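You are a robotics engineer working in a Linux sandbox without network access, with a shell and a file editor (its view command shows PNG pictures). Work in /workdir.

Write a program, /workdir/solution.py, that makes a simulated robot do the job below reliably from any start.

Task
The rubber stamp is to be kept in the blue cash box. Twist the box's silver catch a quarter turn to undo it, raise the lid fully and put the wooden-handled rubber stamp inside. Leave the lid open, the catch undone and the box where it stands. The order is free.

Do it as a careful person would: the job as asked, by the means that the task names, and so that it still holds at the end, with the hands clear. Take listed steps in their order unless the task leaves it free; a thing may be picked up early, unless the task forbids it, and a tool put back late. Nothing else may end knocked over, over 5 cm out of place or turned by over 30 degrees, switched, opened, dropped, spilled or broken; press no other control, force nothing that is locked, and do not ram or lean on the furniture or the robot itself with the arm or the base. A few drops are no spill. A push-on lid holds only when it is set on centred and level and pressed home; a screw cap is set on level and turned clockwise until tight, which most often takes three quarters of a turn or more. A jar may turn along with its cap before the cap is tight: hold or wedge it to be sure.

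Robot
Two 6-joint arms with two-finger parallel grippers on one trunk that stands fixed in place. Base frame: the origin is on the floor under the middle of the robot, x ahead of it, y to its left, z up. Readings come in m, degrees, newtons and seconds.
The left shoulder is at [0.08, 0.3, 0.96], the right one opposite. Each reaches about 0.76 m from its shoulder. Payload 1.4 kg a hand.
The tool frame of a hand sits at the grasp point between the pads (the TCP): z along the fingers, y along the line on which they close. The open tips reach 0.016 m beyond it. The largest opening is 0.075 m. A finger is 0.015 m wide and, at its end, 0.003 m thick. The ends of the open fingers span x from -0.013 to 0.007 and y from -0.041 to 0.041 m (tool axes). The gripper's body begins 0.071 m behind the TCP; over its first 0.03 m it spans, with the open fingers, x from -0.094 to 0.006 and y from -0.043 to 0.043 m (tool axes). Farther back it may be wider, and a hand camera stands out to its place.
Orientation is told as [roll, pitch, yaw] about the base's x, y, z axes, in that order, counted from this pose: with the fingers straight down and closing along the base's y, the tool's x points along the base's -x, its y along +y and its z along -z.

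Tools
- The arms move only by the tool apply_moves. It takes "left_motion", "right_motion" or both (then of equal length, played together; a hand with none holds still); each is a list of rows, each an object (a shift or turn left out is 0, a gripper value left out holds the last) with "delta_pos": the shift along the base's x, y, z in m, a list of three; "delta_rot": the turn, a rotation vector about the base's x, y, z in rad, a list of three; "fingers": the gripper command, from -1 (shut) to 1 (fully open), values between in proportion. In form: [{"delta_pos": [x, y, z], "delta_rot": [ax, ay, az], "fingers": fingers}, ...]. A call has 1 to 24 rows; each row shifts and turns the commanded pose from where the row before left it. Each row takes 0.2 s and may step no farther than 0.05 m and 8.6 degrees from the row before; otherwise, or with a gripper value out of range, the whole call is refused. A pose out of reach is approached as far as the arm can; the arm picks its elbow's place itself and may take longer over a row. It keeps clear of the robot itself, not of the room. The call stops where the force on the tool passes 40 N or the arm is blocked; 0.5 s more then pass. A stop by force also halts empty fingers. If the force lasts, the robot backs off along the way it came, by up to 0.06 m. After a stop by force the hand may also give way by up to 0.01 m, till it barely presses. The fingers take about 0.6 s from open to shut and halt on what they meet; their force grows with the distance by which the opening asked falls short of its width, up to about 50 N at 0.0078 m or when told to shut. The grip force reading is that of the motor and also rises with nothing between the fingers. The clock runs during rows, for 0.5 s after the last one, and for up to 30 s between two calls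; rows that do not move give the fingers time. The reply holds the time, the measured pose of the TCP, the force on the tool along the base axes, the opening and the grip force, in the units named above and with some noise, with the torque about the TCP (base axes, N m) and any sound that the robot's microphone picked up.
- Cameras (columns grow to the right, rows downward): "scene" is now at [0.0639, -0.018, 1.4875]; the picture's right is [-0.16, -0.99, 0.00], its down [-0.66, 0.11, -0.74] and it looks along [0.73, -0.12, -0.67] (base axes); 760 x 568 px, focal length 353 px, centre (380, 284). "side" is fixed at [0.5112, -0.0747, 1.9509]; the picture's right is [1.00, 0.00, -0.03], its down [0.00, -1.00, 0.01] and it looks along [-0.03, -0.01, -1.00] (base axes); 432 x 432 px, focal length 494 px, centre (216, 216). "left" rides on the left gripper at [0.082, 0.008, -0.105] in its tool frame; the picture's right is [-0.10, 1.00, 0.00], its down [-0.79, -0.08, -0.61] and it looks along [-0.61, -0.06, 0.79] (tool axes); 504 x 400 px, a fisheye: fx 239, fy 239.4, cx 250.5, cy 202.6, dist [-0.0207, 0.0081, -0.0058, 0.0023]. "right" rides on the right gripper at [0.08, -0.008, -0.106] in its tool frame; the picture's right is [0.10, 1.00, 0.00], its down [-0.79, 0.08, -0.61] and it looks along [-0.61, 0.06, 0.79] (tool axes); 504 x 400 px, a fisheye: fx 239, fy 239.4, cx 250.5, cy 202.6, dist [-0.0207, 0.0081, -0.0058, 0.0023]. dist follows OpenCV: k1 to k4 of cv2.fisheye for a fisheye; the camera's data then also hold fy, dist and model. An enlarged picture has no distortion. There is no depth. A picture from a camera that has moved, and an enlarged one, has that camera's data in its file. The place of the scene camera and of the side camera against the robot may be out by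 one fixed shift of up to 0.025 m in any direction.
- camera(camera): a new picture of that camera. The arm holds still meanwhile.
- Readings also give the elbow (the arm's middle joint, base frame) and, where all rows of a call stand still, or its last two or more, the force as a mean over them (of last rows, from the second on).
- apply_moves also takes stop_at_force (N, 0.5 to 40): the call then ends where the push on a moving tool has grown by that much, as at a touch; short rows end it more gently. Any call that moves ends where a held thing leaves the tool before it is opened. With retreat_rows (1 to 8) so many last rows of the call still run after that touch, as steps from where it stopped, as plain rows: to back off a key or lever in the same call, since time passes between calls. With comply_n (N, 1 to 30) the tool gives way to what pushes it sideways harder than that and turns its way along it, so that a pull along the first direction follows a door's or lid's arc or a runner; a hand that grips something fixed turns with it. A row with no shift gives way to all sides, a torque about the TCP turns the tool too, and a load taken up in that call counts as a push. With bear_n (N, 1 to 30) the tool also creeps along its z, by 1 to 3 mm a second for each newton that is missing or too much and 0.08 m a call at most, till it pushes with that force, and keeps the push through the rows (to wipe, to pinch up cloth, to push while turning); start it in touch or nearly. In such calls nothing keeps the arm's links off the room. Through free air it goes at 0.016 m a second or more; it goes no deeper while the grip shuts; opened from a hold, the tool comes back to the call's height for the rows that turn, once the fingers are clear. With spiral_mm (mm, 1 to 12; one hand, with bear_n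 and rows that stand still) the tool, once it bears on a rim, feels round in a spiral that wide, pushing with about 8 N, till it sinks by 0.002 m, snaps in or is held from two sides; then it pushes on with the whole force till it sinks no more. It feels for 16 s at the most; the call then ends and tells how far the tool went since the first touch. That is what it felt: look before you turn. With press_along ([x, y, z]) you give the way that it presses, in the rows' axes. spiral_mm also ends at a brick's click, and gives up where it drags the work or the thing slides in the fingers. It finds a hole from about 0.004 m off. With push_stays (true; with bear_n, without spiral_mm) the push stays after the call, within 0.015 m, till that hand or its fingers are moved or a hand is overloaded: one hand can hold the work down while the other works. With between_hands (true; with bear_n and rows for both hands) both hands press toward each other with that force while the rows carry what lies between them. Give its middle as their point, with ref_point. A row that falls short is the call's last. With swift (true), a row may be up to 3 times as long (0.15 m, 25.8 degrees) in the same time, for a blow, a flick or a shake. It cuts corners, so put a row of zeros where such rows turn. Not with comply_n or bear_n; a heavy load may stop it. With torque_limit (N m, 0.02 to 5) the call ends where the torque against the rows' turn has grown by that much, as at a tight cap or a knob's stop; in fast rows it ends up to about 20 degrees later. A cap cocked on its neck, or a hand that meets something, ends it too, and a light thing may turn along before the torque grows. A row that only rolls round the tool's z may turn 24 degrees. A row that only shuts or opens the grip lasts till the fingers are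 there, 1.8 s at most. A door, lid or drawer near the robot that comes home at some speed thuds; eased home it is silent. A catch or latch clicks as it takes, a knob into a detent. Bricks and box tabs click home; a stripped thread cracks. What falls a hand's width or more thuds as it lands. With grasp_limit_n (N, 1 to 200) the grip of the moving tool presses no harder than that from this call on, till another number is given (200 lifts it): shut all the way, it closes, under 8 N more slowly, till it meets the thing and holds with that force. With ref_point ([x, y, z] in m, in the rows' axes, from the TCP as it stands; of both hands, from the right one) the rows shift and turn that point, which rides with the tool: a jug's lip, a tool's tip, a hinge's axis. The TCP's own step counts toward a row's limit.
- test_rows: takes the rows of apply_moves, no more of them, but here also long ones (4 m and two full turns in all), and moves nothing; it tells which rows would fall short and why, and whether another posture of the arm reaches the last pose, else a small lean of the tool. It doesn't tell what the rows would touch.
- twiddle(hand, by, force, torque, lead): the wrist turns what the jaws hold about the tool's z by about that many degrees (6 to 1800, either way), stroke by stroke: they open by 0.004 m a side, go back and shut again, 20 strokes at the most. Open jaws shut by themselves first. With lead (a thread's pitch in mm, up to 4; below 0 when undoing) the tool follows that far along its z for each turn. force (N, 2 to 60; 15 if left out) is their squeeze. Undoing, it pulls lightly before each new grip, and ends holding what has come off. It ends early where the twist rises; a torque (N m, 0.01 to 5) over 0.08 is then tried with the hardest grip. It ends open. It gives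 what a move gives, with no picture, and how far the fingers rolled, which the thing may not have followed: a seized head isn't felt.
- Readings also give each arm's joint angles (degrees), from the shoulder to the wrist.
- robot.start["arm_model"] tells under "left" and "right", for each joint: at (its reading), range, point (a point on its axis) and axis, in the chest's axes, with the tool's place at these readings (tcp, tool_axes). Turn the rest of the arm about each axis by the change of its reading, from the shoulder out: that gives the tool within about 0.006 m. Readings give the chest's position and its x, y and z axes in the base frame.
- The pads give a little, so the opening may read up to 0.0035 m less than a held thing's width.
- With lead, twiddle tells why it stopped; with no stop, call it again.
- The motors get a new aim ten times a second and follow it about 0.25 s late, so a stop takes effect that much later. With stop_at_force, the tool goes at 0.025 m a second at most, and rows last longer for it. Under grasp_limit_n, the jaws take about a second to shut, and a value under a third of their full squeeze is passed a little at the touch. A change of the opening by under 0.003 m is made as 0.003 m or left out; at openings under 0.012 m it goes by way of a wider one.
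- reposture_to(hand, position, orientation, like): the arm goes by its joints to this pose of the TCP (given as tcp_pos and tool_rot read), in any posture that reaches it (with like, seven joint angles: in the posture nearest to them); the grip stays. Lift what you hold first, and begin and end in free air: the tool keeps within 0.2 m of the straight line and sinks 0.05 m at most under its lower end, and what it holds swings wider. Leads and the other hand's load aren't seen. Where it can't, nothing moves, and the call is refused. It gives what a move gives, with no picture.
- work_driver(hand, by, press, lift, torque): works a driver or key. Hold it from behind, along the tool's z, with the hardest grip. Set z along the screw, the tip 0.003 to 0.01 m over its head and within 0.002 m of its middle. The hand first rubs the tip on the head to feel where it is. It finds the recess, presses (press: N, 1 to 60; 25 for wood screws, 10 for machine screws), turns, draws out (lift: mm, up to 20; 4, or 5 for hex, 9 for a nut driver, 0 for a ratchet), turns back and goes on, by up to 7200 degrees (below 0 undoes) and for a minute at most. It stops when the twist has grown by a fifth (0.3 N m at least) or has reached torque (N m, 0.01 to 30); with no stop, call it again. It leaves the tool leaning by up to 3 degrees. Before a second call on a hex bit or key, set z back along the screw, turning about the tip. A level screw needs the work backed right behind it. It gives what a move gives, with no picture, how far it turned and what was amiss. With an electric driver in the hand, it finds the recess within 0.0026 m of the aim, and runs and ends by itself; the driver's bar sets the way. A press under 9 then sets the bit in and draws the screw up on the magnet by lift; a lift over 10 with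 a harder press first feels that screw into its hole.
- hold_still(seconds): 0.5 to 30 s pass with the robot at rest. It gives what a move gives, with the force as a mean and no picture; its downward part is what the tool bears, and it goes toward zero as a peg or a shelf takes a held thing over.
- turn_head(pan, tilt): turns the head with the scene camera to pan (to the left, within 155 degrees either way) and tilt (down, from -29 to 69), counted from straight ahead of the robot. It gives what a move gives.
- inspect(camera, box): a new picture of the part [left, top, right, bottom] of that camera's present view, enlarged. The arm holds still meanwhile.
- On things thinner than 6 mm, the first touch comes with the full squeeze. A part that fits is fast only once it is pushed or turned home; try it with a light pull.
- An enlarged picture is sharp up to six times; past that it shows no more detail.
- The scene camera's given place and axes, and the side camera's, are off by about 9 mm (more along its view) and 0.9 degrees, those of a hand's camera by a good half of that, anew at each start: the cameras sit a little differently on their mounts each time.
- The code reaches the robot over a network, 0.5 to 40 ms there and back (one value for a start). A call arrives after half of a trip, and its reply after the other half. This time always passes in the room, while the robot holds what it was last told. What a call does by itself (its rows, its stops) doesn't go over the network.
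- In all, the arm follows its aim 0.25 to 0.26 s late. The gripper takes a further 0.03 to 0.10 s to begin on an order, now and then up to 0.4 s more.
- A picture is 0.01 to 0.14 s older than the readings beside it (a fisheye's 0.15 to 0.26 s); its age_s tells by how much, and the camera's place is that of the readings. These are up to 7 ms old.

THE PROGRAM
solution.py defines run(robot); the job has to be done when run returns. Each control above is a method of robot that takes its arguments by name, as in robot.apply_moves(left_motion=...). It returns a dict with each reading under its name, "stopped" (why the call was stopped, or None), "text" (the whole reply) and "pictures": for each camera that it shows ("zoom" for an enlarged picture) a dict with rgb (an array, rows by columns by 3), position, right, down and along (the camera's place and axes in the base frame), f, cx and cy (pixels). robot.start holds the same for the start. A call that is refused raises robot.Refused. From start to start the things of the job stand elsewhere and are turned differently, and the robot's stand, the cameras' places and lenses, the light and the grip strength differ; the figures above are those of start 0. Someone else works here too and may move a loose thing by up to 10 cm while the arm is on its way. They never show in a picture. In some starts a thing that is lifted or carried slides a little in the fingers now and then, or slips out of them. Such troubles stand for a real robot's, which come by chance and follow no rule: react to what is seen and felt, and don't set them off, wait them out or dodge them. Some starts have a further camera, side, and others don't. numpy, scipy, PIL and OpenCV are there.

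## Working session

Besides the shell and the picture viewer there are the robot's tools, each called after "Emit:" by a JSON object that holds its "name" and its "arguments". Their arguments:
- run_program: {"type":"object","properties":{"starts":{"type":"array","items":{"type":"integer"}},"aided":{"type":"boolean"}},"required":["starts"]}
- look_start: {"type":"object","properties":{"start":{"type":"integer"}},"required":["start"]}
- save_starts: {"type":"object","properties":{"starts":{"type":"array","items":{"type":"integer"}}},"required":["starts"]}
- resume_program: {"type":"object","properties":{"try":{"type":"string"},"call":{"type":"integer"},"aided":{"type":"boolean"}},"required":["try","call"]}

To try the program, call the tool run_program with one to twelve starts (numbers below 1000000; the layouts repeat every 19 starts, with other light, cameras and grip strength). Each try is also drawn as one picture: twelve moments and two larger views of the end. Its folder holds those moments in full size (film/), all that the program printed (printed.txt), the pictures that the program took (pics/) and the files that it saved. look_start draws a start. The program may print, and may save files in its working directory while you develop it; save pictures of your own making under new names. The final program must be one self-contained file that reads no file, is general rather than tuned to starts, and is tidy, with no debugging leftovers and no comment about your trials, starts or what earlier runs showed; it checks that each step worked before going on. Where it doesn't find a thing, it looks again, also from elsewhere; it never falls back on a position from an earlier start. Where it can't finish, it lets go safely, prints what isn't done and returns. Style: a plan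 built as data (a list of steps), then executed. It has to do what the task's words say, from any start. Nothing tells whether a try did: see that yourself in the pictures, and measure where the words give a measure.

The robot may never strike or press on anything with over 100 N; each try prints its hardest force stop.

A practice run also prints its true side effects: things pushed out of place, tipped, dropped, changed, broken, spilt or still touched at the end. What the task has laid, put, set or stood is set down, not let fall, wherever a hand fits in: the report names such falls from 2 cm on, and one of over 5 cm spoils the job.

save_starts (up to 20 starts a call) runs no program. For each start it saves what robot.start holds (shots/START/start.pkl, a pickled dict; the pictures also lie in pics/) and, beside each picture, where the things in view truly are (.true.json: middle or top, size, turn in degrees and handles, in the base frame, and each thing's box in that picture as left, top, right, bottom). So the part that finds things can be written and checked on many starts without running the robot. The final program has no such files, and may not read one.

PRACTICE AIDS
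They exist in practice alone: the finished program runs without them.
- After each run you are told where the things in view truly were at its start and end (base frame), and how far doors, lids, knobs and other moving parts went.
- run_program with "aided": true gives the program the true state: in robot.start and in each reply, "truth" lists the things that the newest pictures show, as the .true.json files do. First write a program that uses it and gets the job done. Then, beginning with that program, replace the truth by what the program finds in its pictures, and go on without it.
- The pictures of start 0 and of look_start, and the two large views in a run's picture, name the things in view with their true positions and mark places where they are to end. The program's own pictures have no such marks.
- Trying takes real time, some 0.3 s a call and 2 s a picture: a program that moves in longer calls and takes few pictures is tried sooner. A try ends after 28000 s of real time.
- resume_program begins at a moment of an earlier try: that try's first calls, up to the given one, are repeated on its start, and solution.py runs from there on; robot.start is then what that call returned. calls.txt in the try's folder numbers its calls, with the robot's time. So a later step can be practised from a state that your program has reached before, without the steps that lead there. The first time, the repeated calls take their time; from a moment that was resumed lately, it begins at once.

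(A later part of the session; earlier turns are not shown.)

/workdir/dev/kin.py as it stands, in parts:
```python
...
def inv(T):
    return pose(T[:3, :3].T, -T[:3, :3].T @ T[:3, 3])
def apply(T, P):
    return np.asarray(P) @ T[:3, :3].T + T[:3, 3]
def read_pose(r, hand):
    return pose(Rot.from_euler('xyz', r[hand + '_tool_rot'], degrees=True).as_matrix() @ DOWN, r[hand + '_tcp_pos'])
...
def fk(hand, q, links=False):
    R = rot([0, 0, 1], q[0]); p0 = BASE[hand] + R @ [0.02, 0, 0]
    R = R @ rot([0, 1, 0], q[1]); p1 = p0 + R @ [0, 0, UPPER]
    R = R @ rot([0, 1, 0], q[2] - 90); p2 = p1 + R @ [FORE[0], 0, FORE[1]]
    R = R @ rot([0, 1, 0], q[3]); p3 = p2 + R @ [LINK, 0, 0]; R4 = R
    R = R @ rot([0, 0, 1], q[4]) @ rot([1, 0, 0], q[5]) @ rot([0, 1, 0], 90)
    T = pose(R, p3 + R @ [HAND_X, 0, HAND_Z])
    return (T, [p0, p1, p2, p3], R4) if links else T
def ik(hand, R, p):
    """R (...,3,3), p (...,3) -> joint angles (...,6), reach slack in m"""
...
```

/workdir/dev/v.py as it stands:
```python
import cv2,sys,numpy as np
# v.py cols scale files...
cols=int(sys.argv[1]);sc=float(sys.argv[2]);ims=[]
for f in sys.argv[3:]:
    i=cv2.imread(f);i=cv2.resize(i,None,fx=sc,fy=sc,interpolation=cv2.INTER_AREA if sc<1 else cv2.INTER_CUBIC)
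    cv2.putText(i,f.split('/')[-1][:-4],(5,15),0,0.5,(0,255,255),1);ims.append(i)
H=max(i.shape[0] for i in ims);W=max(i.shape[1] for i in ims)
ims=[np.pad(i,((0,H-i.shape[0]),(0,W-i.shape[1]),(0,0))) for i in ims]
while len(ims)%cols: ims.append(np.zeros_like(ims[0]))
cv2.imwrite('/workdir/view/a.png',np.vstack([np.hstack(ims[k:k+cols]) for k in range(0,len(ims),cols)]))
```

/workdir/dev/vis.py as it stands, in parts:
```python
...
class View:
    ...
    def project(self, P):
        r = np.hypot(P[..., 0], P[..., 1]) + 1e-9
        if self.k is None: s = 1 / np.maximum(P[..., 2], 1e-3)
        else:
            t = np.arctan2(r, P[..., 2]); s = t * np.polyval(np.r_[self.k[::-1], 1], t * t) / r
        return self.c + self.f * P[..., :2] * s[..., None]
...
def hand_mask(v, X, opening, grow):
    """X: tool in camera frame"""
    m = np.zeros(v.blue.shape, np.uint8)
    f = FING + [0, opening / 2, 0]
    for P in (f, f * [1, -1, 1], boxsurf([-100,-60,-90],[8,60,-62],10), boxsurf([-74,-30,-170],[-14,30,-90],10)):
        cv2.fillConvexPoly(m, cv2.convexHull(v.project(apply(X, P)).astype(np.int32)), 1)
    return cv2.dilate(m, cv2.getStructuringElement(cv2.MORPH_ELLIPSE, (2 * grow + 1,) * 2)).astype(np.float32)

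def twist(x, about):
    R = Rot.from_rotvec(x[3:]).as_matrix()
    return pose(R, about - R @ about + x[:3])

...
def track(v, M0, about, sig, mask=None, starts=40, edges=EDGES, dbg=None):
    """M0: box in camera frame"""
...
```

View /workdir/view/a.png

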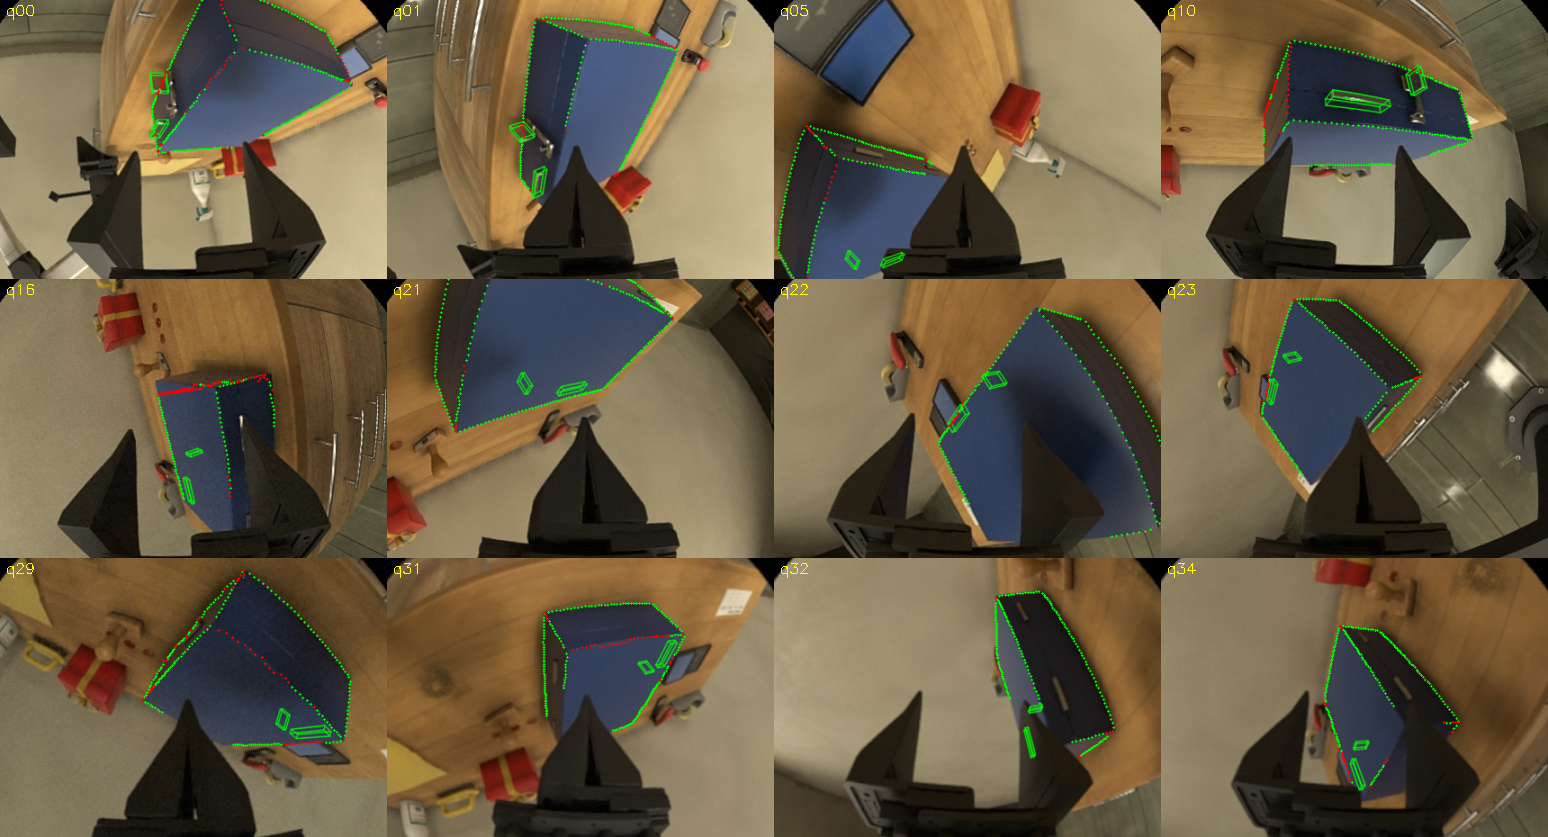

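```bash
cd /workdir/dev; ls ../runs/009_start*/pics/*zoom.png; python3 v.py 4 0.8 $(ls ../runs/009_start*/pics/*zoom.png | head -8); python3 - <<'E'
import pickle,numpy as np
from vis import *
np.set_printoptions(precision=2,suppress=True,linewidth=200)
for s in range(0,19,3):
    d=pickle.load(open(f'../shots/{s}/start.pkl','rb'))
    for h in ('left','right'):
        v=View(d['pictures'][h]);C=inv(read_pose(d,h))@v.T
        print(s,h,C[:3,3]*1000,C[:3,2],C[:3,0],v.f,v.c,v.rgb.shape,v.k)
E
```

```text
../runs/009_start13/pics/006_zoom.png
../runs/009_start13/pics/022_zoom.png
../runs/009_start13/pics/106_zoom.png
../runs/009_start13/pics/123_zoom.png
../runs/009_start2/pics/006_zoom.png
../runs/009_start2/pics/023_zoom.png
../runs/009_start2/pics/105_zoom.png
../runs/009_start2/pics/123_zoom.png
../runs/009_start6/pics/006_zoom.png
../runs/009_start6/pics/022_zoom.png
../runs/009_start6/pics/109_zoom.png
../runs/009_start6/pics/126_zoom.png
0 left [  81.64    7.59 -104.42] [-0.61 -0.06  0.79] [-0.1  1.   0. ] [239.  239.4] [250.  202.1] (400, 504, 3) [-0.02  0.01 -0.01  0.  ]
0 right [  79.83   -9.45 -105.43] [-0.61  0.06  0.79] [0.1 1.  0. ] [239.  239.4] [250.  202.1] (400, 504, 3) [-0.02  0.01 -0.01  0.  ]
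3 left [  79.41    8.53 -106.48] [-0.61 -0.06  0.79] [-0.1  1.   0. ] [239.  239.4] [250.  202.1] (400, 504, 3) [-0.02  0.01 -0.01  0.  ]
3 right [  79.03   -6.95 -105.44] [-0.61  0.06  0.79] [ 0.1  1.  -0. ] [239.  239.4] [250.  202.1] (400, 504, 3) [-0.02  0.01 -0.01  0.  ]
6 left [  79.34    7.55 -106.36] [-0.61 -0.06  0.79] [-0.1  1.  -0. ] [239.  239.4] [250.  202.1] (400, 504, 3) [-0.02  0.01 -0.01  0.  ]
6 right [  79.66   -8.44 -105.64] [-0.61  0.06  0.79] [0.1 1.  0. ] [239.  239.4] [250.  202.1] (400, 504, 3) [-0.02  0.01 -0.01  0.  ]
9 left [  79.63    7.4  -106.36] [-0.61 -0.06  0.79] [-0.1  1.  -0. ] [239.  239.4] [250.  202.1] (400, 504, 3) [-0.02  0.01 -0.01  0.  ]
9 right [  80.     -8.93 -105.66] [-0.61  0.06  0.79] [ 0.1  1.  -0. ] [239.  239.4] [250.  202.1] (400, 504, 3) [-0.02  0.01 -0.01  0.  ]
12 left [  79.39    7.94 -106.58] [-0.61 -0.06  0.79] [-0.1  1.   0. ] [239.  239.4] [250.  202.1] (400, 504, 3) [-0.02  0.01 -0.01  0.  ]
12 right [  78.2    -8.05 -105.44] [-0.61  0.06  0.79] [0.1 1.  0. ] [239.  239.4] [250.  202.1] (400, 504, 3) [-0.02  0.01 -0.01  0.  ]
15 left [  79.55    7.38 -106.16] [-0.61 -0.06  0.79] [-0.1  1.  -0. ] [239.  239.4] [250.  202.1] (400, 504, 3) [-0.02  0.01 -0.01  0.  ]
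15 right [  79.98   -8.74 -105.64] [-0.61  0.06  0.79] [ 0.1  1.  -0. ] [239.  239.4] [250.  202.1] (400, 504, 3) [-0.02  0.01 -0.01  0.  ]
18 left [  79.74    8.   -106.33] [-0.61 -0.06  0.79] [-0.1  1.  -0. ] [239.  239.4] [250.  202.1] (400, 504, 3) [-0.02  0.01 -0.01  0.  ]
18 right [  79.33   -6.41 -105.47] [-0.61  0.06  0.79] [ 0.1  1.  -0. ] [239.  239.4] [250.  202.1] (400, 504, 3) [-0.02  0.01 -0.01  0.  ]
```

View /workdir/view/a.png

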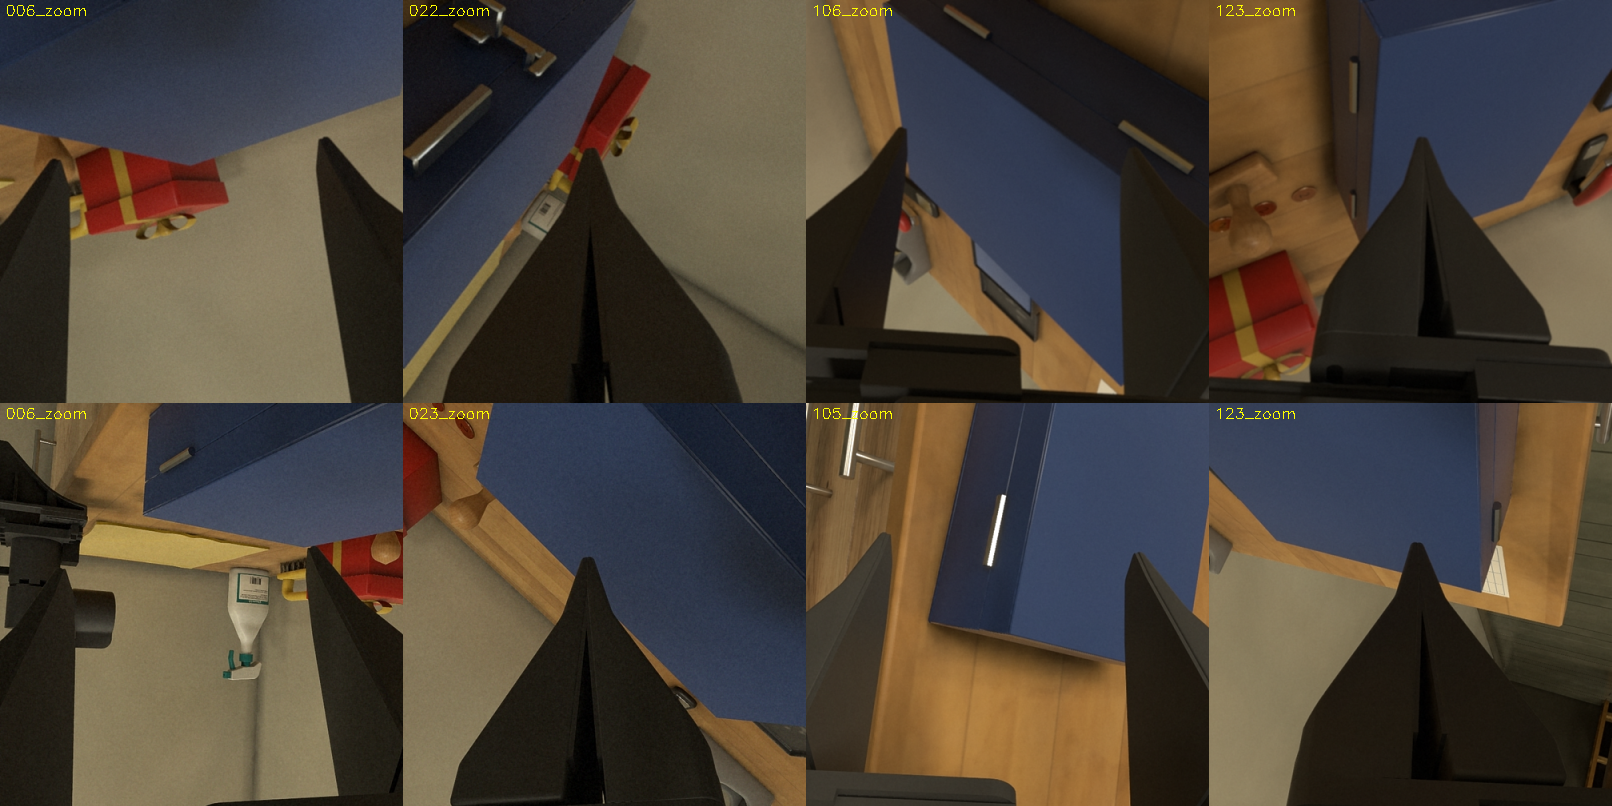

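```bash
cd /workdir/dev; cat > cal1.py <<'E'
from vis import *
import pickle
from scipy.optimize import least_squares
np.set_printoptions(precision=1,suppress=True,linewidth=200,floatmode='fixed',sign=' ')
# manual-ish tip finder for existing zooms: darkest blob touching the bottom, by colour
def tips(v,X,op):
    out=[]
    for s in (-1,1):
        u=v.project(apply(X,[0.005,s*(op/2+0.0015),0.016]))
        img=cv2.GaussianBlur(v.rgb,(0,0),1.0)
        # template search: wedge shape
        seed=v.project(apply(X,[0.0,s*(op/2+0.004),-0.012])).astype(int)
        out.append((u,seed))
    return out
for s in (6,2,13):
    B,log,pics=pickle.load(open(f'../runs/009_start{s}/o.pkl','rb'))
    for i,(h,pic,T,q,o) in enumerate(pics):
        if 'dist' in pic or o<0.05: continue
        v=View(pic);X=inv(v.T)@T
        print(s,h,i,o,v.f,v.c,tips(v,X,o))
        im=pic['rgb'].copy()
        for u,sd in tips(v,X,o): cv2.circle(im,tuple(u.astype(int).tolist()),2,(0,255,0),-1)
        for g in range(0,504,50): cv2.line(im,(g,0),(g,8),(255,255,0));cv2.line(im,(0,g),(8,g),(255,255,0))
        cv2.imwrite(f'/tmp/z{s}{h}.png',im[100:300,:,::-1])
E
python3 cal1.py; python3 v.py 3 1 /tmp/z{6,2,13}{left,right}.png
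```

```text
6 left 1 0.075 [ 573.9  573.9] [ 237.8  244.5] [(array([  83.0,  193.8]), array([  50,  283])), (array([ 396.5,  167.8]), array([ 435,  255]))]
6 right 9 0.075 [ 573.9  573.9] [ 237.8  244.5] [(array([  82.1,  171.6]), array([  43,  258])), (array([ 392.2,  197.3]), array([ 424,  286]))]
2 left 1 0.0749 [ 573.9  573.9] [ 237.8  244.5] [(array([  80.2,  193.7]), array([  47,  283])), (array([ 393.2,  167.2]), array([ 432,  254]))]
2 right 9 0.0749 [ 573.9  573.9] [ 237.8  244.5] [(array([  78.2,  162.6]), array([  38,  249])), (array([ 393.7,  189.1]), array([ 426,  278]))]
13 left 1 0.075 [ 573.9  573.9] [ 237.8  244.5] [(array([  80.2,  186.8]), array([  46,  276])), (array([ 395.5,  160.7]), array([ 434,  247]))]
13 right 9 0.075 [ 573.9  573.9] [ 237.8  244.5] [(array([  70.1,  163.1]), array([  26,  256])), (array([ 404.0,  191.2]), array([ 440,  286]))]
```

View /workdir/view/a.png

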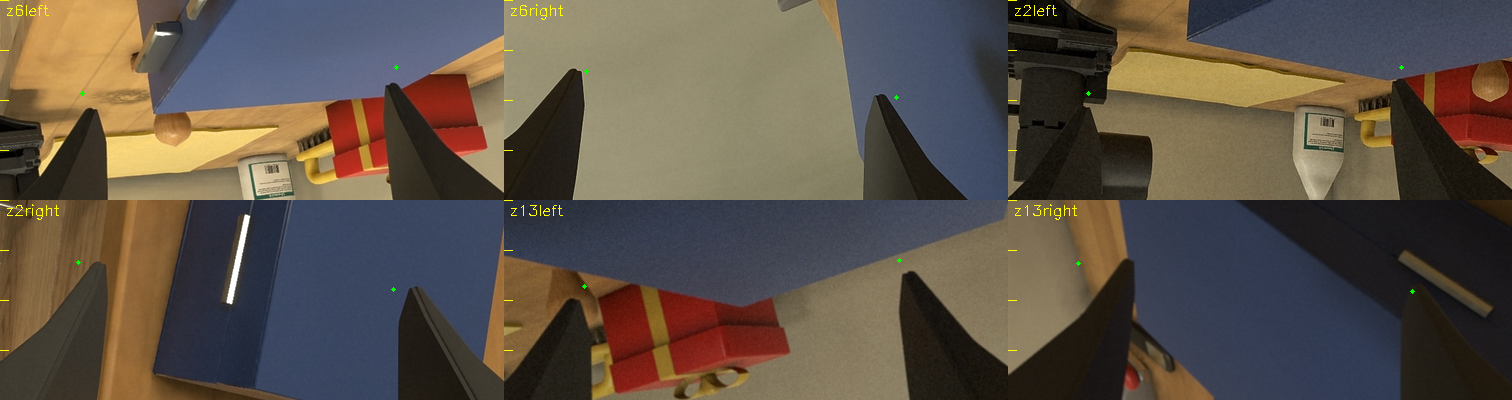

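```bash
cd /workdir/dev; cat > cal2.py <<'E'
from vis import *
import pickle
from scipy.optimize import least_squares
np.set_printoptions(precision=1,suppress=True,linewidth=200,floatmode='fixed',sign=' ')
TIPS={(6,'left'):[(93,208.5),(392,183.5)],(6,'right'):[(72,168.5),(377,194.5)],(2,'left'):[(81,206),(388,179.5)],(2,'right'):[(97,161.5),(412,187.5)],(13,'left'):[(71,199),(404,171)],(13,'right'):[(120,159.5),(412,188.5)]}
for s in (6,2,13):
    B,log,pics=pickle.load(open(f'../runs/009_start{s}/o.pkl','rb'))
    for hand in ('left','right'):
        data=[];X=None
        for h,pic,T,q,o in pics:
            if h==hand and 'dist' not in pic and o>0.05:
                v=View(pic);X0=inv(v.T)@T
                P=np.array([[0.005,-o/2-0.0015,0.016],[0.005,o/2+0.0015,0.016]])
                f=lambda x:np.r_[(v.project(apply(twist(x,np.zeros(3))@X0,P))-TIPS[s,hand]).ravel()/0.5,x[:3]/0.005,x[3:]/0.01]
                x=least_squares(f,np.zeros(6)).x;X=twist(x,np.zeros(3))@X0
                print(s,hand,'mount',x[:3]*1e3,np.degrees(x[3:]),'cam in tool',inv(X)[:3,3]*1e3)
        for h,pic,T,q,o in pics:
            if h!=hand or 'dist' not in pic: continue
            v=View(pic);dbg={}
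            M,cnt,fr,sd=track(v,X@inv(T)@B,X[:3,3],np.r_[[0.012]*3,[0.07]*3],hand_mask(v,X,o,6),dbg=dbg)
            Tt=B@inv(M)@X;E=inv(T)@Tt
            qr=ik(hand,T[:3,:3],T[:3,3])[0];qt=ik(hand,Tt[:3,:3],Tt[:3,3])[0]
            print('  ',cnt,'%.2f'%fr,'q',np.round(qr).astype(int),'base err',(Tt-T)[:3,3]*1e3,'rot',np.degrees(Rot.from_matrix(E[:3,:3]).as_rotvec()),'dq',qt-qr)
            if fr>0.8: data.append((qr,Tt))
        def g(x,pr=True):
            r=[]
            for q,Tt in data:
                E=inv(fk(hand,q+x[:6])@twist(np.r_[0,0,0,np.radians(x[6:9])],np.array([0,0,.016])))@Tt
                r+=[E[:3,3]*1e3/1.5,np.degrees(Rot.from_matrix(E[:3,:3]).as_rotvec())/0.5]
            return np.r_[np.concatenate(r),x[:6]/[1,1,1,2,2,4],x[6:]/1.5] if pr else np.array(r).reshape(-1,6)*[1.5,1.5,1.5,.5,.5,.5]
        x=least_squares(g,np.zeros(9)).x;print('   fit',x);print(g(x,False))
E
OMP_NUM_THREADS=1 python3 cal2.py
```

```text
6 left mount [ 0.7  2.9  6.9] [-0.1  0.0 -0.1] cam in tool [  85.7    7.5 -109.7]
   223 0.86 q [-15  11  85  47 -24  45] base err [-5.8  6.1  0.2] rot [ 0.3 -0.0 -7.7] dq [ 1.5 -0.3 -0.1  1.1 -1.1 -6.3]
   206 0.88 q [-34   8  94  38  20  47] base err [-3.8  4.6 -3.1] rot [ 2.2  0.4 -6.7] dq [ 1.4  0.3 -1.6  2.8 -2.3 -6.1]
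   152 0.85 q [-26  35  50  57  21  21] base err [-3.7  0.6 -5.3] rot [ 1.1  0.3 -6.2] dq [ 0.7 -0.8  1.5 -0.3 -1.4 -5.8]
   162 0.90 q [-24  23  72  50   9 -97] base err [ 1.6  2.9  1.3] rot [-1.0  1.1 -6.0] dq [ 0.9 -0.1  0.1  0.7 -1.8 -5.4]
   258 0.95 q [-10 -18 134   0 -20  86] base err [-3.5  5.0 -5.0] rot [ 0.8 -0.8 -6.8] dq [ 1.7 -0.1 -0.5  1.7 -2.4 -5.7]
   172 0.99 q [ -5  54  27  51 -32 108] base err [-4.4  6.6 -4.7] rot [ 0.1 -0.5 -6.9] dq [ 0.7 -0.5  0.9  0.2 -0.9 -6.2]
   fit [ 0.9 -0.1 -0.2  1.1 -1.3 -4.9  0.1 -0.0 -1.1]
[[ 2.1  2.2 -2.6 -0.7  0.1 -0.6]
 [ 0.8  1.2 -1.4  0.9  0.2 -0.3]
 [-0.0 -3.0  0.7 -0.0 -0.5  0.2]
 [ 1.7 -0.1  0.3 -0.0  0.5  0.6]
 [ 1.8  0.6 -1.6  0.0 -0.4 -0.1]
 [-0.8 -0.3  1.0 -0.2  0.2  0.1]]
6 right mount [-2.9 -1.0  2.5] [ 0.0 -0.1  0.1] cam in tool [  81.8   -5.2 -109.4]
   178 0.94 q [ 36  20 106 -27  -9 -62] base err [  8.1  -4.2 -16.4] rot [-1.9  3.1 -2.2] dq [-0.3  2.3 -2.0  2.8 -1.6 -1.7]
   223 0.97 q [34 26 63 49 -8 35] base err [  0.5  -3.6 -11.6] rot [ 3.3  1.7 -3.0] dq [ 0.5  2.9 -3.6  4.0 -2.1 -2.2]
   182 0.94 q [ 38  20  84  19 -18 -59] base err [  4.9  -4.9 -12.3] rot [-1.6  2.9 -2.7] dq [-0.3  2.3 -1.8  2.5 -1.5 -1.9]
   190 0.87 q [ 43  25  66  50 -17 -10] base err [ 2.9 -6.8 -4.2] rot [ 1.2  4.6 -3.1] dq [-0.0  4.4 -7.0  7.1 -2.1 -1.7]
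   191 0.84 q [ 29  24  74  36  11   7] base err [  1.4  -4.2 -12.7] rot [ 2.5  3.4 -1.7] dq [ 0.4  2.7 -3.3  4.2 -2.4 -2.0]
   241 0.93 q [ 22  41  41  64  41 -64] base err [  3.0  -2.7 -10.3] rot [-1.4  3.2  0.6] dq [ 0.3  5.1 -8.6  6.7 -2.5 -1.2]
   fit [-0.1  2.0 -1.8  2.7 -1.4 -1.5  0.2  0.7 -0.5]
[[ 3.4  1.0  1.3 -0.3 -0.2  0.3]
 [ 1.0  2.9 -0.1  0.3 -0.5 -0.7]
 [ 1.5  0.3  2.5 -0.2 -0.5  0.2]
 [-2.3 -2.7 -2.6  0.1  1.0 -0.3]
 [ 0.5  1.6  0.7  0.5  0.1 -0.3]
 [-3.4 -2.6 -0.2 -0.3  0.3  0.7]]
2 left mount [-0.5  2.5  2.7] [-0.1  0.0 -0.2] cam in tool [  82.6    9.1 -106.7]
   268 0.99 q [ -8  12  80  60 -42  38] base err [ 1.7 -0.0 -3.3] rot [-2.2  1.4  1.1] dq [-1.1 -0.7  1.1 -1.5  3.1 -0.4]
   193 0.98 q [-24  17  80  38  -9 -63] base err [ 0.1 -1.3 -3.7] rot [-0.7 -1.5  2.0] dq [-0.9 -0.1  0.5 -0.6  2.3  1.4]
   272 0.97 q [-25   8  92  29  17  13] base err [-1.6 -2.3  1.1] rot [-1.5  0.0  1.3] dq [-1.2 -0.0  0.2 -0.3  2.4  0.6]
   211 0.99 q [-26  23  72  41 -13 -22] base err [ 2.2 -1.5 -3.7] rot [-1.8 -0.9  1.8] dq [-1.0  0.1  0.4 -0.8  2.7  1.0]
   94 0.64 q [ -42    6  111    5   17 -106] base err [-5.1  9.4 -0.2] rot [-0.1  7.1  4.1] dq [  4.2  -2.1   3.2  -3.0 -10.6   6.6]
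   185 0.99 q [-28  15  84  41  14 -87] base err [-1.4 -1.3  1.0] rot [ 0.1 -0.7  0.9] dq [-0.6 -0.1 -0.2  0.2  1.1  0.4]
   fit [-0.8 -0.2  0.6 -0.9  2.0  1.1 -0.5  0.2 -0.3]
[[ 0.1  0.2 -1.0 -0.6  0.1 -0.6]
 [ 0.2  1.2  0.6  0.1 -0.4  0.6]
 [-0.2 -1.7 -1.0  0.5  0.1  0.1]
 [-0.2  1.3  1.8 -0.2 -0.3  0.3]
 [ 0.0 -0.5 -2.1  0.1  0.5 -0.4]]
2 right mount [ 4.2 -0.3  0.0] [ 0.0  0.2 -0.1] cam in tool [  77.0  -11.4 -106.1]
   209 0.98 q [  19    4  107   25   31  109] base err [ 0.3  2.3 -5.9] rot [ 0.5 -3.0 -3.1] dq [ 1.2  0.5 -1.3  1.9 -3.5 -2.8]
   205 0.98 q [ 34  35  48  57  11 -33] base err [ 3.5 -1.8 -2.3] rot [ 0.9  2.4 -3.4] dq [ 0.6  2.0 -3.4  2.7 -2.5 -3.2]
   196 0.99 q [ 18  33  60  44  33 -44] base err [ 2.8  2.5 -5.7] rot [ 0.6  2.9 -3.3] dq [ 1.3  1.5 -2.3  2.1 -3.3 -3.2]
   223 1.00 q [ 18  52  24  60  35  23] base err [ 2.9 -0.2 -9.0] rot [ 2.4 -0.0 -3.7] dq [ 0.7  1.3 -2.0  1.3 -2.8 -3.6]
   161 0.93 q [ 32  36  67  21  -2 -81] base err [ 2.4  1.4 -2.6] rot [-1.7  2.0 -3.4] dq [ 0.6  2.1 -3.6  3.4 -2.3 -3.0]
   186 0.92 q [ 39  12  87  41 -10 -72] base err [ 3.7  0.9  2.2] rot [-0.3  2.4 -4.3] dq [ 0.8  1.5 -1.9  1.6 -2.8 -3.5]
   fit [ 0.8  1.0 -1.2  1.2 -2.8 -3.5 -0.3 -0.0  0.3]
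[[ 1.8 -0.5 -1.5  0.4 -0.5  0.2]
 [-0.2 -1.3 -0.6 -0.0  0.2  0.3]
 [-1.5  1.8  1.4  0.1  0.5 -0.0]
 [-1.7 -0.3 -0.5  0.2 -0.2 -0.5]
 [ 0.9  0.3  1.8 -0.7 -0.1  0.3]
 [-0.2 -1.0  1.0  0.1  0.1 -0.3]]
13 left mount [-0.1  3.3 -7.5] [-0.1 -0.0 -0.1] cam in tool [ 75.9   7.7 -98.0]
   188 0.97 q [-33  33  59  40  13   2] base err [ 0.9  8.3 -7.7] rot [-0.4  3.2  0.6] dq [ 0.7  2.2 -3.6  4.4 -0.0  0.4]
   257 0.96 q [-13   9 113 -15 -10  63] base err [  2.9   1.0 -10.6] rot [ 2.4  1.5 -0.1] dq [ 0.1  1.5 -1.9  3.1  0.1  0.4]
   221 0.93 q [-18  25  67  41  -8  -2] base err [ 0.6  3.1 -7.0] rot [-0.6  3.0  0.7] dq [ 0.1  2.7 -4.1  4.4  0.5  1.2]
   201 0.96 q [-14  41  36  67 -17  84] base err [ 0.4  1.9 -0.1] rot [ 3.1  0.8 -0.5] dq [  0.1  11.2 -22.7  14.8   0.5   0.5]
   211 0.95 q [-26  21  90   3   6  53] base err [  5.4   4.2 -10.5] rot [ 2.2  1.9  1.1] dq [ 0.7  2.1 -2.7  3.5 -0.4  1.1]
   196 0.84 q [-36  51  24  62  16 -61] base err [ -0.2   7.2 -10.0] rot [-2.0  2.0  0.7] dq [  0.9   5.8 -10.7   7.5  -1.4   0.6]
   fit [ 0.5  1.2 -1.2  2.1 -0.3  2.2  0.2  0.8 -1.5]
[[ 0.7  2.4 -0.2 -0.7  0.3 -0.3]
 [-0.5 -3.2  1.6  0.4 -0.3 -0.3]
 [-1.5 -1.7  1.1 -0.8  0.1  0.6]
 [-3.3  5.4 -4.5  1.0 -0.1 -0.2]
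 [ 1.9 -0.2  3.1  0.3 -0.2  0.4]
 [-1.2 -0.4  0.7 -0.4  0.2 -0.3]]
13 right mount [ 7.2 -3.0 18.4] [-0.0  0.1  0.8] cam in tool [  81.9  -15.3 -115.6]
   145 0.84 q [ 28  30  68  33 -12 -62] base err [-3.3 -5.2 -1.8] rot [-2.1  2.1 -0.9] dq [-0.1  1.2 -3.1  4.7 -0.8 -0.3]
   196 0.93 q [ 21  38  40  68  11  37] base err [-4.2  0.5 -4.7] rot [ 2.2  0.9 -0.4] dq [ 0.7  1.6 -2.8  3.2 -1.6 -0.1]
   189 0.97 q [ 25   9 127 -45  -1 -72] base err [  1.2  -1.7 -10.7] rot [-1.9  1.6 -0.6] dq [ 0.1  0.6 -0.3  2.1 -1.0 -0.5]
   189 0.94 q [ 52  56  44  15 -68 -63] base err [-0.9 -0.2 -5.5] rot [ 0.2  0.8 -2.4] dq [ 0.1  0.7  0.4 -0.5 -1.0 -1.9]
   177 0.90 q [ 41  16 109 -12 -38 -78] base err [ 0.6 -0.1 -6.1] rot [-1.3  1.5 -2.2] dq [ 0.3  1.3 -1.2  2.1 -1.5 -0.8]
   257 0.87 q [ 27  16 104 -11   7 -64] base err [-0.4 -3.6 -8.7] rot [-2.2  1.7 -0.4] dq [-0.1  0.5 -1.0  3.2 -0.5 -0.8]
   fit [ 0.1  0.6 -0.8  2.2 -0.9  0.9 -0.1  0.1 -1.5]
[[ 1.0 -3.5 -3.0 -0.6  0.3  0.2]
 [ 0.7  3.2  0.9  0.4 -0.3 -0.1]
 [ 1.0  1.5 -1.1 -0.1  0.1  0.1]
 [-1.9  1.3  1.0  0.6 -0.3  0.1]
 [-1.6 -0.2  1.5  0.2  0.3 -0.3]
 [ 1.4 -0.3 -1.0 -0.6  0.0 -0.1]]
```

```bash
cd /workdir/dev; cat fric.py; cat > fr2.py <<'E'
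from kin import *
import pickle,cv2
np.set_printoptions(precision=2,suppress=True,linewidth=200,floatmode='fixed',sign=' ')
for s in (6,2,13):
    B,log,pics=pickle.load(open(f'../runs/009_start{s}/o.pkl','rb'))
    for hand in ('left','right'):
        L=[l for l in log if l[0]==hand]
        idx=[i for i,l in enumerate(L) if l[1]=='big']+[len(L)]
        print(s,hand)
        for a,b in list(zip(idx,idx[1:]))[:3]:
            c=np.array([l[2] for l in L[a:b]]);q=np.array([ik(hand,l[4][:3,:3],l[4][:3,3])[0] for l in L[a:b]]);qr=np.array([l[3] for l in L[a:b]])
            d=np.diff(q,axis=0);e=(c-q)[1:]
            o=''
            for j in range(6):
                up=e[d[:,j]>0.15,j];dn=e[d[:,j]<-0.15,j]
                f=lambda x:'%5.2f±%.2f'%(x.mean(),x.std()) if len(x) else '    -     '
                o+=' |'+f(up)+f(dn)
            print(o,'creep',np.abs(d[0]).max().round(2),'read-ik',np.abs(q-qr).max().round(2))
E
python3 fr2.py
```

```text
from kin import *
import pickle,cv2
from scipy.optimize import least_squares
np.set_printoptions(precision=2,suppress=True,linewidth=200)
W,Hh=260,200
canvas=np.full((Hh*3,W*6,3),255,np.uint8)
for k,s in enumerate((6,2,13)):
    B,log,pics=pickle.load(open(f'../runs/009_start{s}/o.pkl','rb'))
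    for h in BASE:
        L=[l for l in log if l[0]==h]
        qc=np.array([l[2] for l in L]);qm=np.array([l[3] for l in L]);qi=np.array([ik(h,l[4][:3,:3],l[4][:3,3])[0] for l in L]);qm=(qm+qi)/2;tag=np.array([l[1] for l in L])
        d=qm-qc; mv=np.diff(qm,axis=0,prepend=qm[:1]); sm=tag=='small'
        up=np.array([np.median(d[sm&(mv[:,j]>0.3),j]) for j in range(6)]);dn=np.array([np.median(d[sm&(mv[:,j]<-0.3),j]) for j in range(6)])
        print(s,h,'delta',(dn-up)/2,'bias',(dn+up)/2,'hold creep',np.abs(mv[tag=='hold']).mean(0))
        for j in range(6):
            for i in np.where(sm)[0]:
                x=qc[i,j]-qm[i-1,j];y=mv[i,j]
                cv2.circle(canvas,(int(j*W+W/2+np.clip(x,-3.2,3.2)*40),int(k*Hh+Hh/2-np.clip(y-x,-1.6,1.6)*60)),2,(255,0,0) if h=='left' else (0,0,255),-1)
            cv2.line(canvas,(j*W,k*Hh+Hh//2),(j*W+W,k*Hh+Hh//2),(0,0,0));cv2.line(canvas,(j*W+W//2,k*Hh),(j*W+W//2,k*Hh+Hh),(0,0,0))
cv2.imwrite('../view/a.png',canvas)
6 left
 | 0.16±0.01-0.07±0.17 | 0.44±0.15-0.47±0.00 |-0.05±0.26-0.42±0.30 | 0.29±0.10-0.27±0.31 | 0.32±0.17-0.44±0.09 | 0.23±0.07-0.11±0.15 creep 0.13 read-ik 0.09
 | 0.15±0.03-0.06±0.08 | 0.55±0.02-0.67±0.03 | 0.41±0.02-0.24±0.14 |-0.10±0.29-0.57±0.11 | 0.30±0.09-0.35±0.14 | 0.20±0.10-0.07±0.09 creep 0.08 read-ik 0.16
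 | 0.19±0.06-0.18±0.04 |-0.04±0.25    -      | 0.72±0.37 0.75±0.47 |-0.37±0.23-0.89±0.29 | 0.38±0.03-0.30±0.10 | 0.12±0.13-0.23±0.11 creep 0.12 read-ik 0.2
6 right
 | 0.06±0.07-0.33±0.20 | 0.46±0.17-0.74±0.00 | 0.46±0.23-0.36±0.16 | 0.40±0.23 0.11±0.03 | 0.37±0.21-0.16±0.23 | 0.21±0.15-0.32±0.03 creep 0.13 read-ik 0.14
 | 0.08±0.16-0.27±0.11 | 0.61±0.16-1.21±0.00 |-0.15±0.21-0.30±0.22 | 0.33±0.19-0.08±0.33 | 0.36±0.06-0.07±0.06 | 0.12±0.19-0.41±0.15 creep 0.18 read-ik 0.15
 | 0.10±0.07-0.17±0.08 | 1.09±0.00-0.52±0.05 | 0.04±0.27-0.88±0.34 | 0.51±0.37-0.01±0.42 | 0.14±0.14-0.36±0.02 | 0.28±0.20-0.34±0.08 creep 0.03 read-ik 0.13
2 left
 | 0.30±0.00-0.01±0.06 | 0.62±0.26-0.31±0.00 |-0.33±0.18-0.89±0.22 | 0.37±0.21 0.14±0.26 | 0.23±0.01-0.50±0.11 | 0.41±0.06-0.15±0.16 creep 0.08 read-ik 0.17
 | 0.13±0.13-0.18±0.11 | 0.52±0.09-0.57±0.00 | 0.10±0.24-0.36±0.08 | 0.03±0.20-0.08±0.10 | 0.33±0.06-0.39±0.01 | 0.31±0.10-0.29±0.08 creep 0.04 read-ik 0.12
 | 0.20±0.01-0.11±0.10 |    -     -0.32±0.00 | 0.16±0.24-0.50±0.25 |-0.01±0.16-0.11±0.17 | 0.38±0.10-0.29±0.08 | 0.20±0.19-0.21±0.10 creep 0.11 read-ik 0.11
2 right
 | 0.26±0.07-0.07±0.07 | 0.50±0.01-0.80±0.00 | 0.15±0.11-0.43±0.19 |-0.15±0.25-0.07±0.23 | 0.36±0.12-0.26±0.03 | 0.32±0.13-0.31±0.04 creep 0.06 read-ik 0.15
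 | 0.08±0.22-0.20±0.07 | 0.66±0.49-0.55±0.00 |-0.29±0.63-0.05±0.39 | 0.24±0.39-0.15±0.11 | 0.33±0.14-0.20±0.09 | 0.37±0.13-0.16±0.04 creep 0.13 read-ik 0.17
 | 0.21±0.01-0.19±0.08 | 1.06±0.00-0.82±0.24 | 0.38±0.64-0.56±0.21 | 0.13±0.06-0.40±0.40 | 0.28±0.16-0.19±0.07 | 0.31±0.16-0.30±0.16 creep 0.15 read-ik 0.22
13 left
 | 0.04±0.23-0.09±0.11 | 0.03±0.82-1.01±0.00 | 0.38±0.39 0.12±0.60 |-0.10±0.10-0.50±0.56 | 0.16±0.07-0.24±0.24 | 0.16±0.09-0.27±0.05 creep 0.3 read-ik 0.18
 | 0.33±0.08-0.10±0.09 | 0.56±0.00-0.59±0.00 | 0.31±0.04-1.01±0.13 | 0.60±0.36-0.01±0.10 | 0.05±0.17-0.18±0.25 | 0.31±0.07-0.27±0.15 creep 0.06 read-ik 0.11
 | 0.14±0.24-0.16±0.09 | 0.75±0.01    -      |-0.11±0.21-0.39±0.56 | 0.33±0.16-0.32±0.28 | 0.15±0.01-0.27±0.24 | 0.06±0.00-0.26±0.07 creep 0.15 read-ik 0.22
13 right
 | 0.31±0.01-0.26±0.02 | 0.71±0.09    -      | 0.16±0.11-0.15±0.23 | 0.24±0.35-0.14±0.17 | 0.31±0.13-0.20±0.10 | 0.27±0.04-0.20±0.19 creep 0.11 read-ik 0.18
 | 0.28±0.04-0.13±0.07 | 0.50±0.42-0.80±0.34 |-0.11±0.38 0.34±0.49 | 0.10±0.45-0.46±0.26 | 0.39±0.07-0.23±0.19 | 0.31±0.05-0.05±0.06 creep 0.19 read-ik 0.28
 | 0.22±0.03-0.07±0.09 | 0.78±0.00-0.47±0.07 | 0.40±0.05-0.63±0.14 | 0.20±0.34-0.57±0.29 | 0.25±0.16-0.32±0.21 | 0.43±0.04-0.18±0.14 creep 0.05 read-ik 0.12
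```

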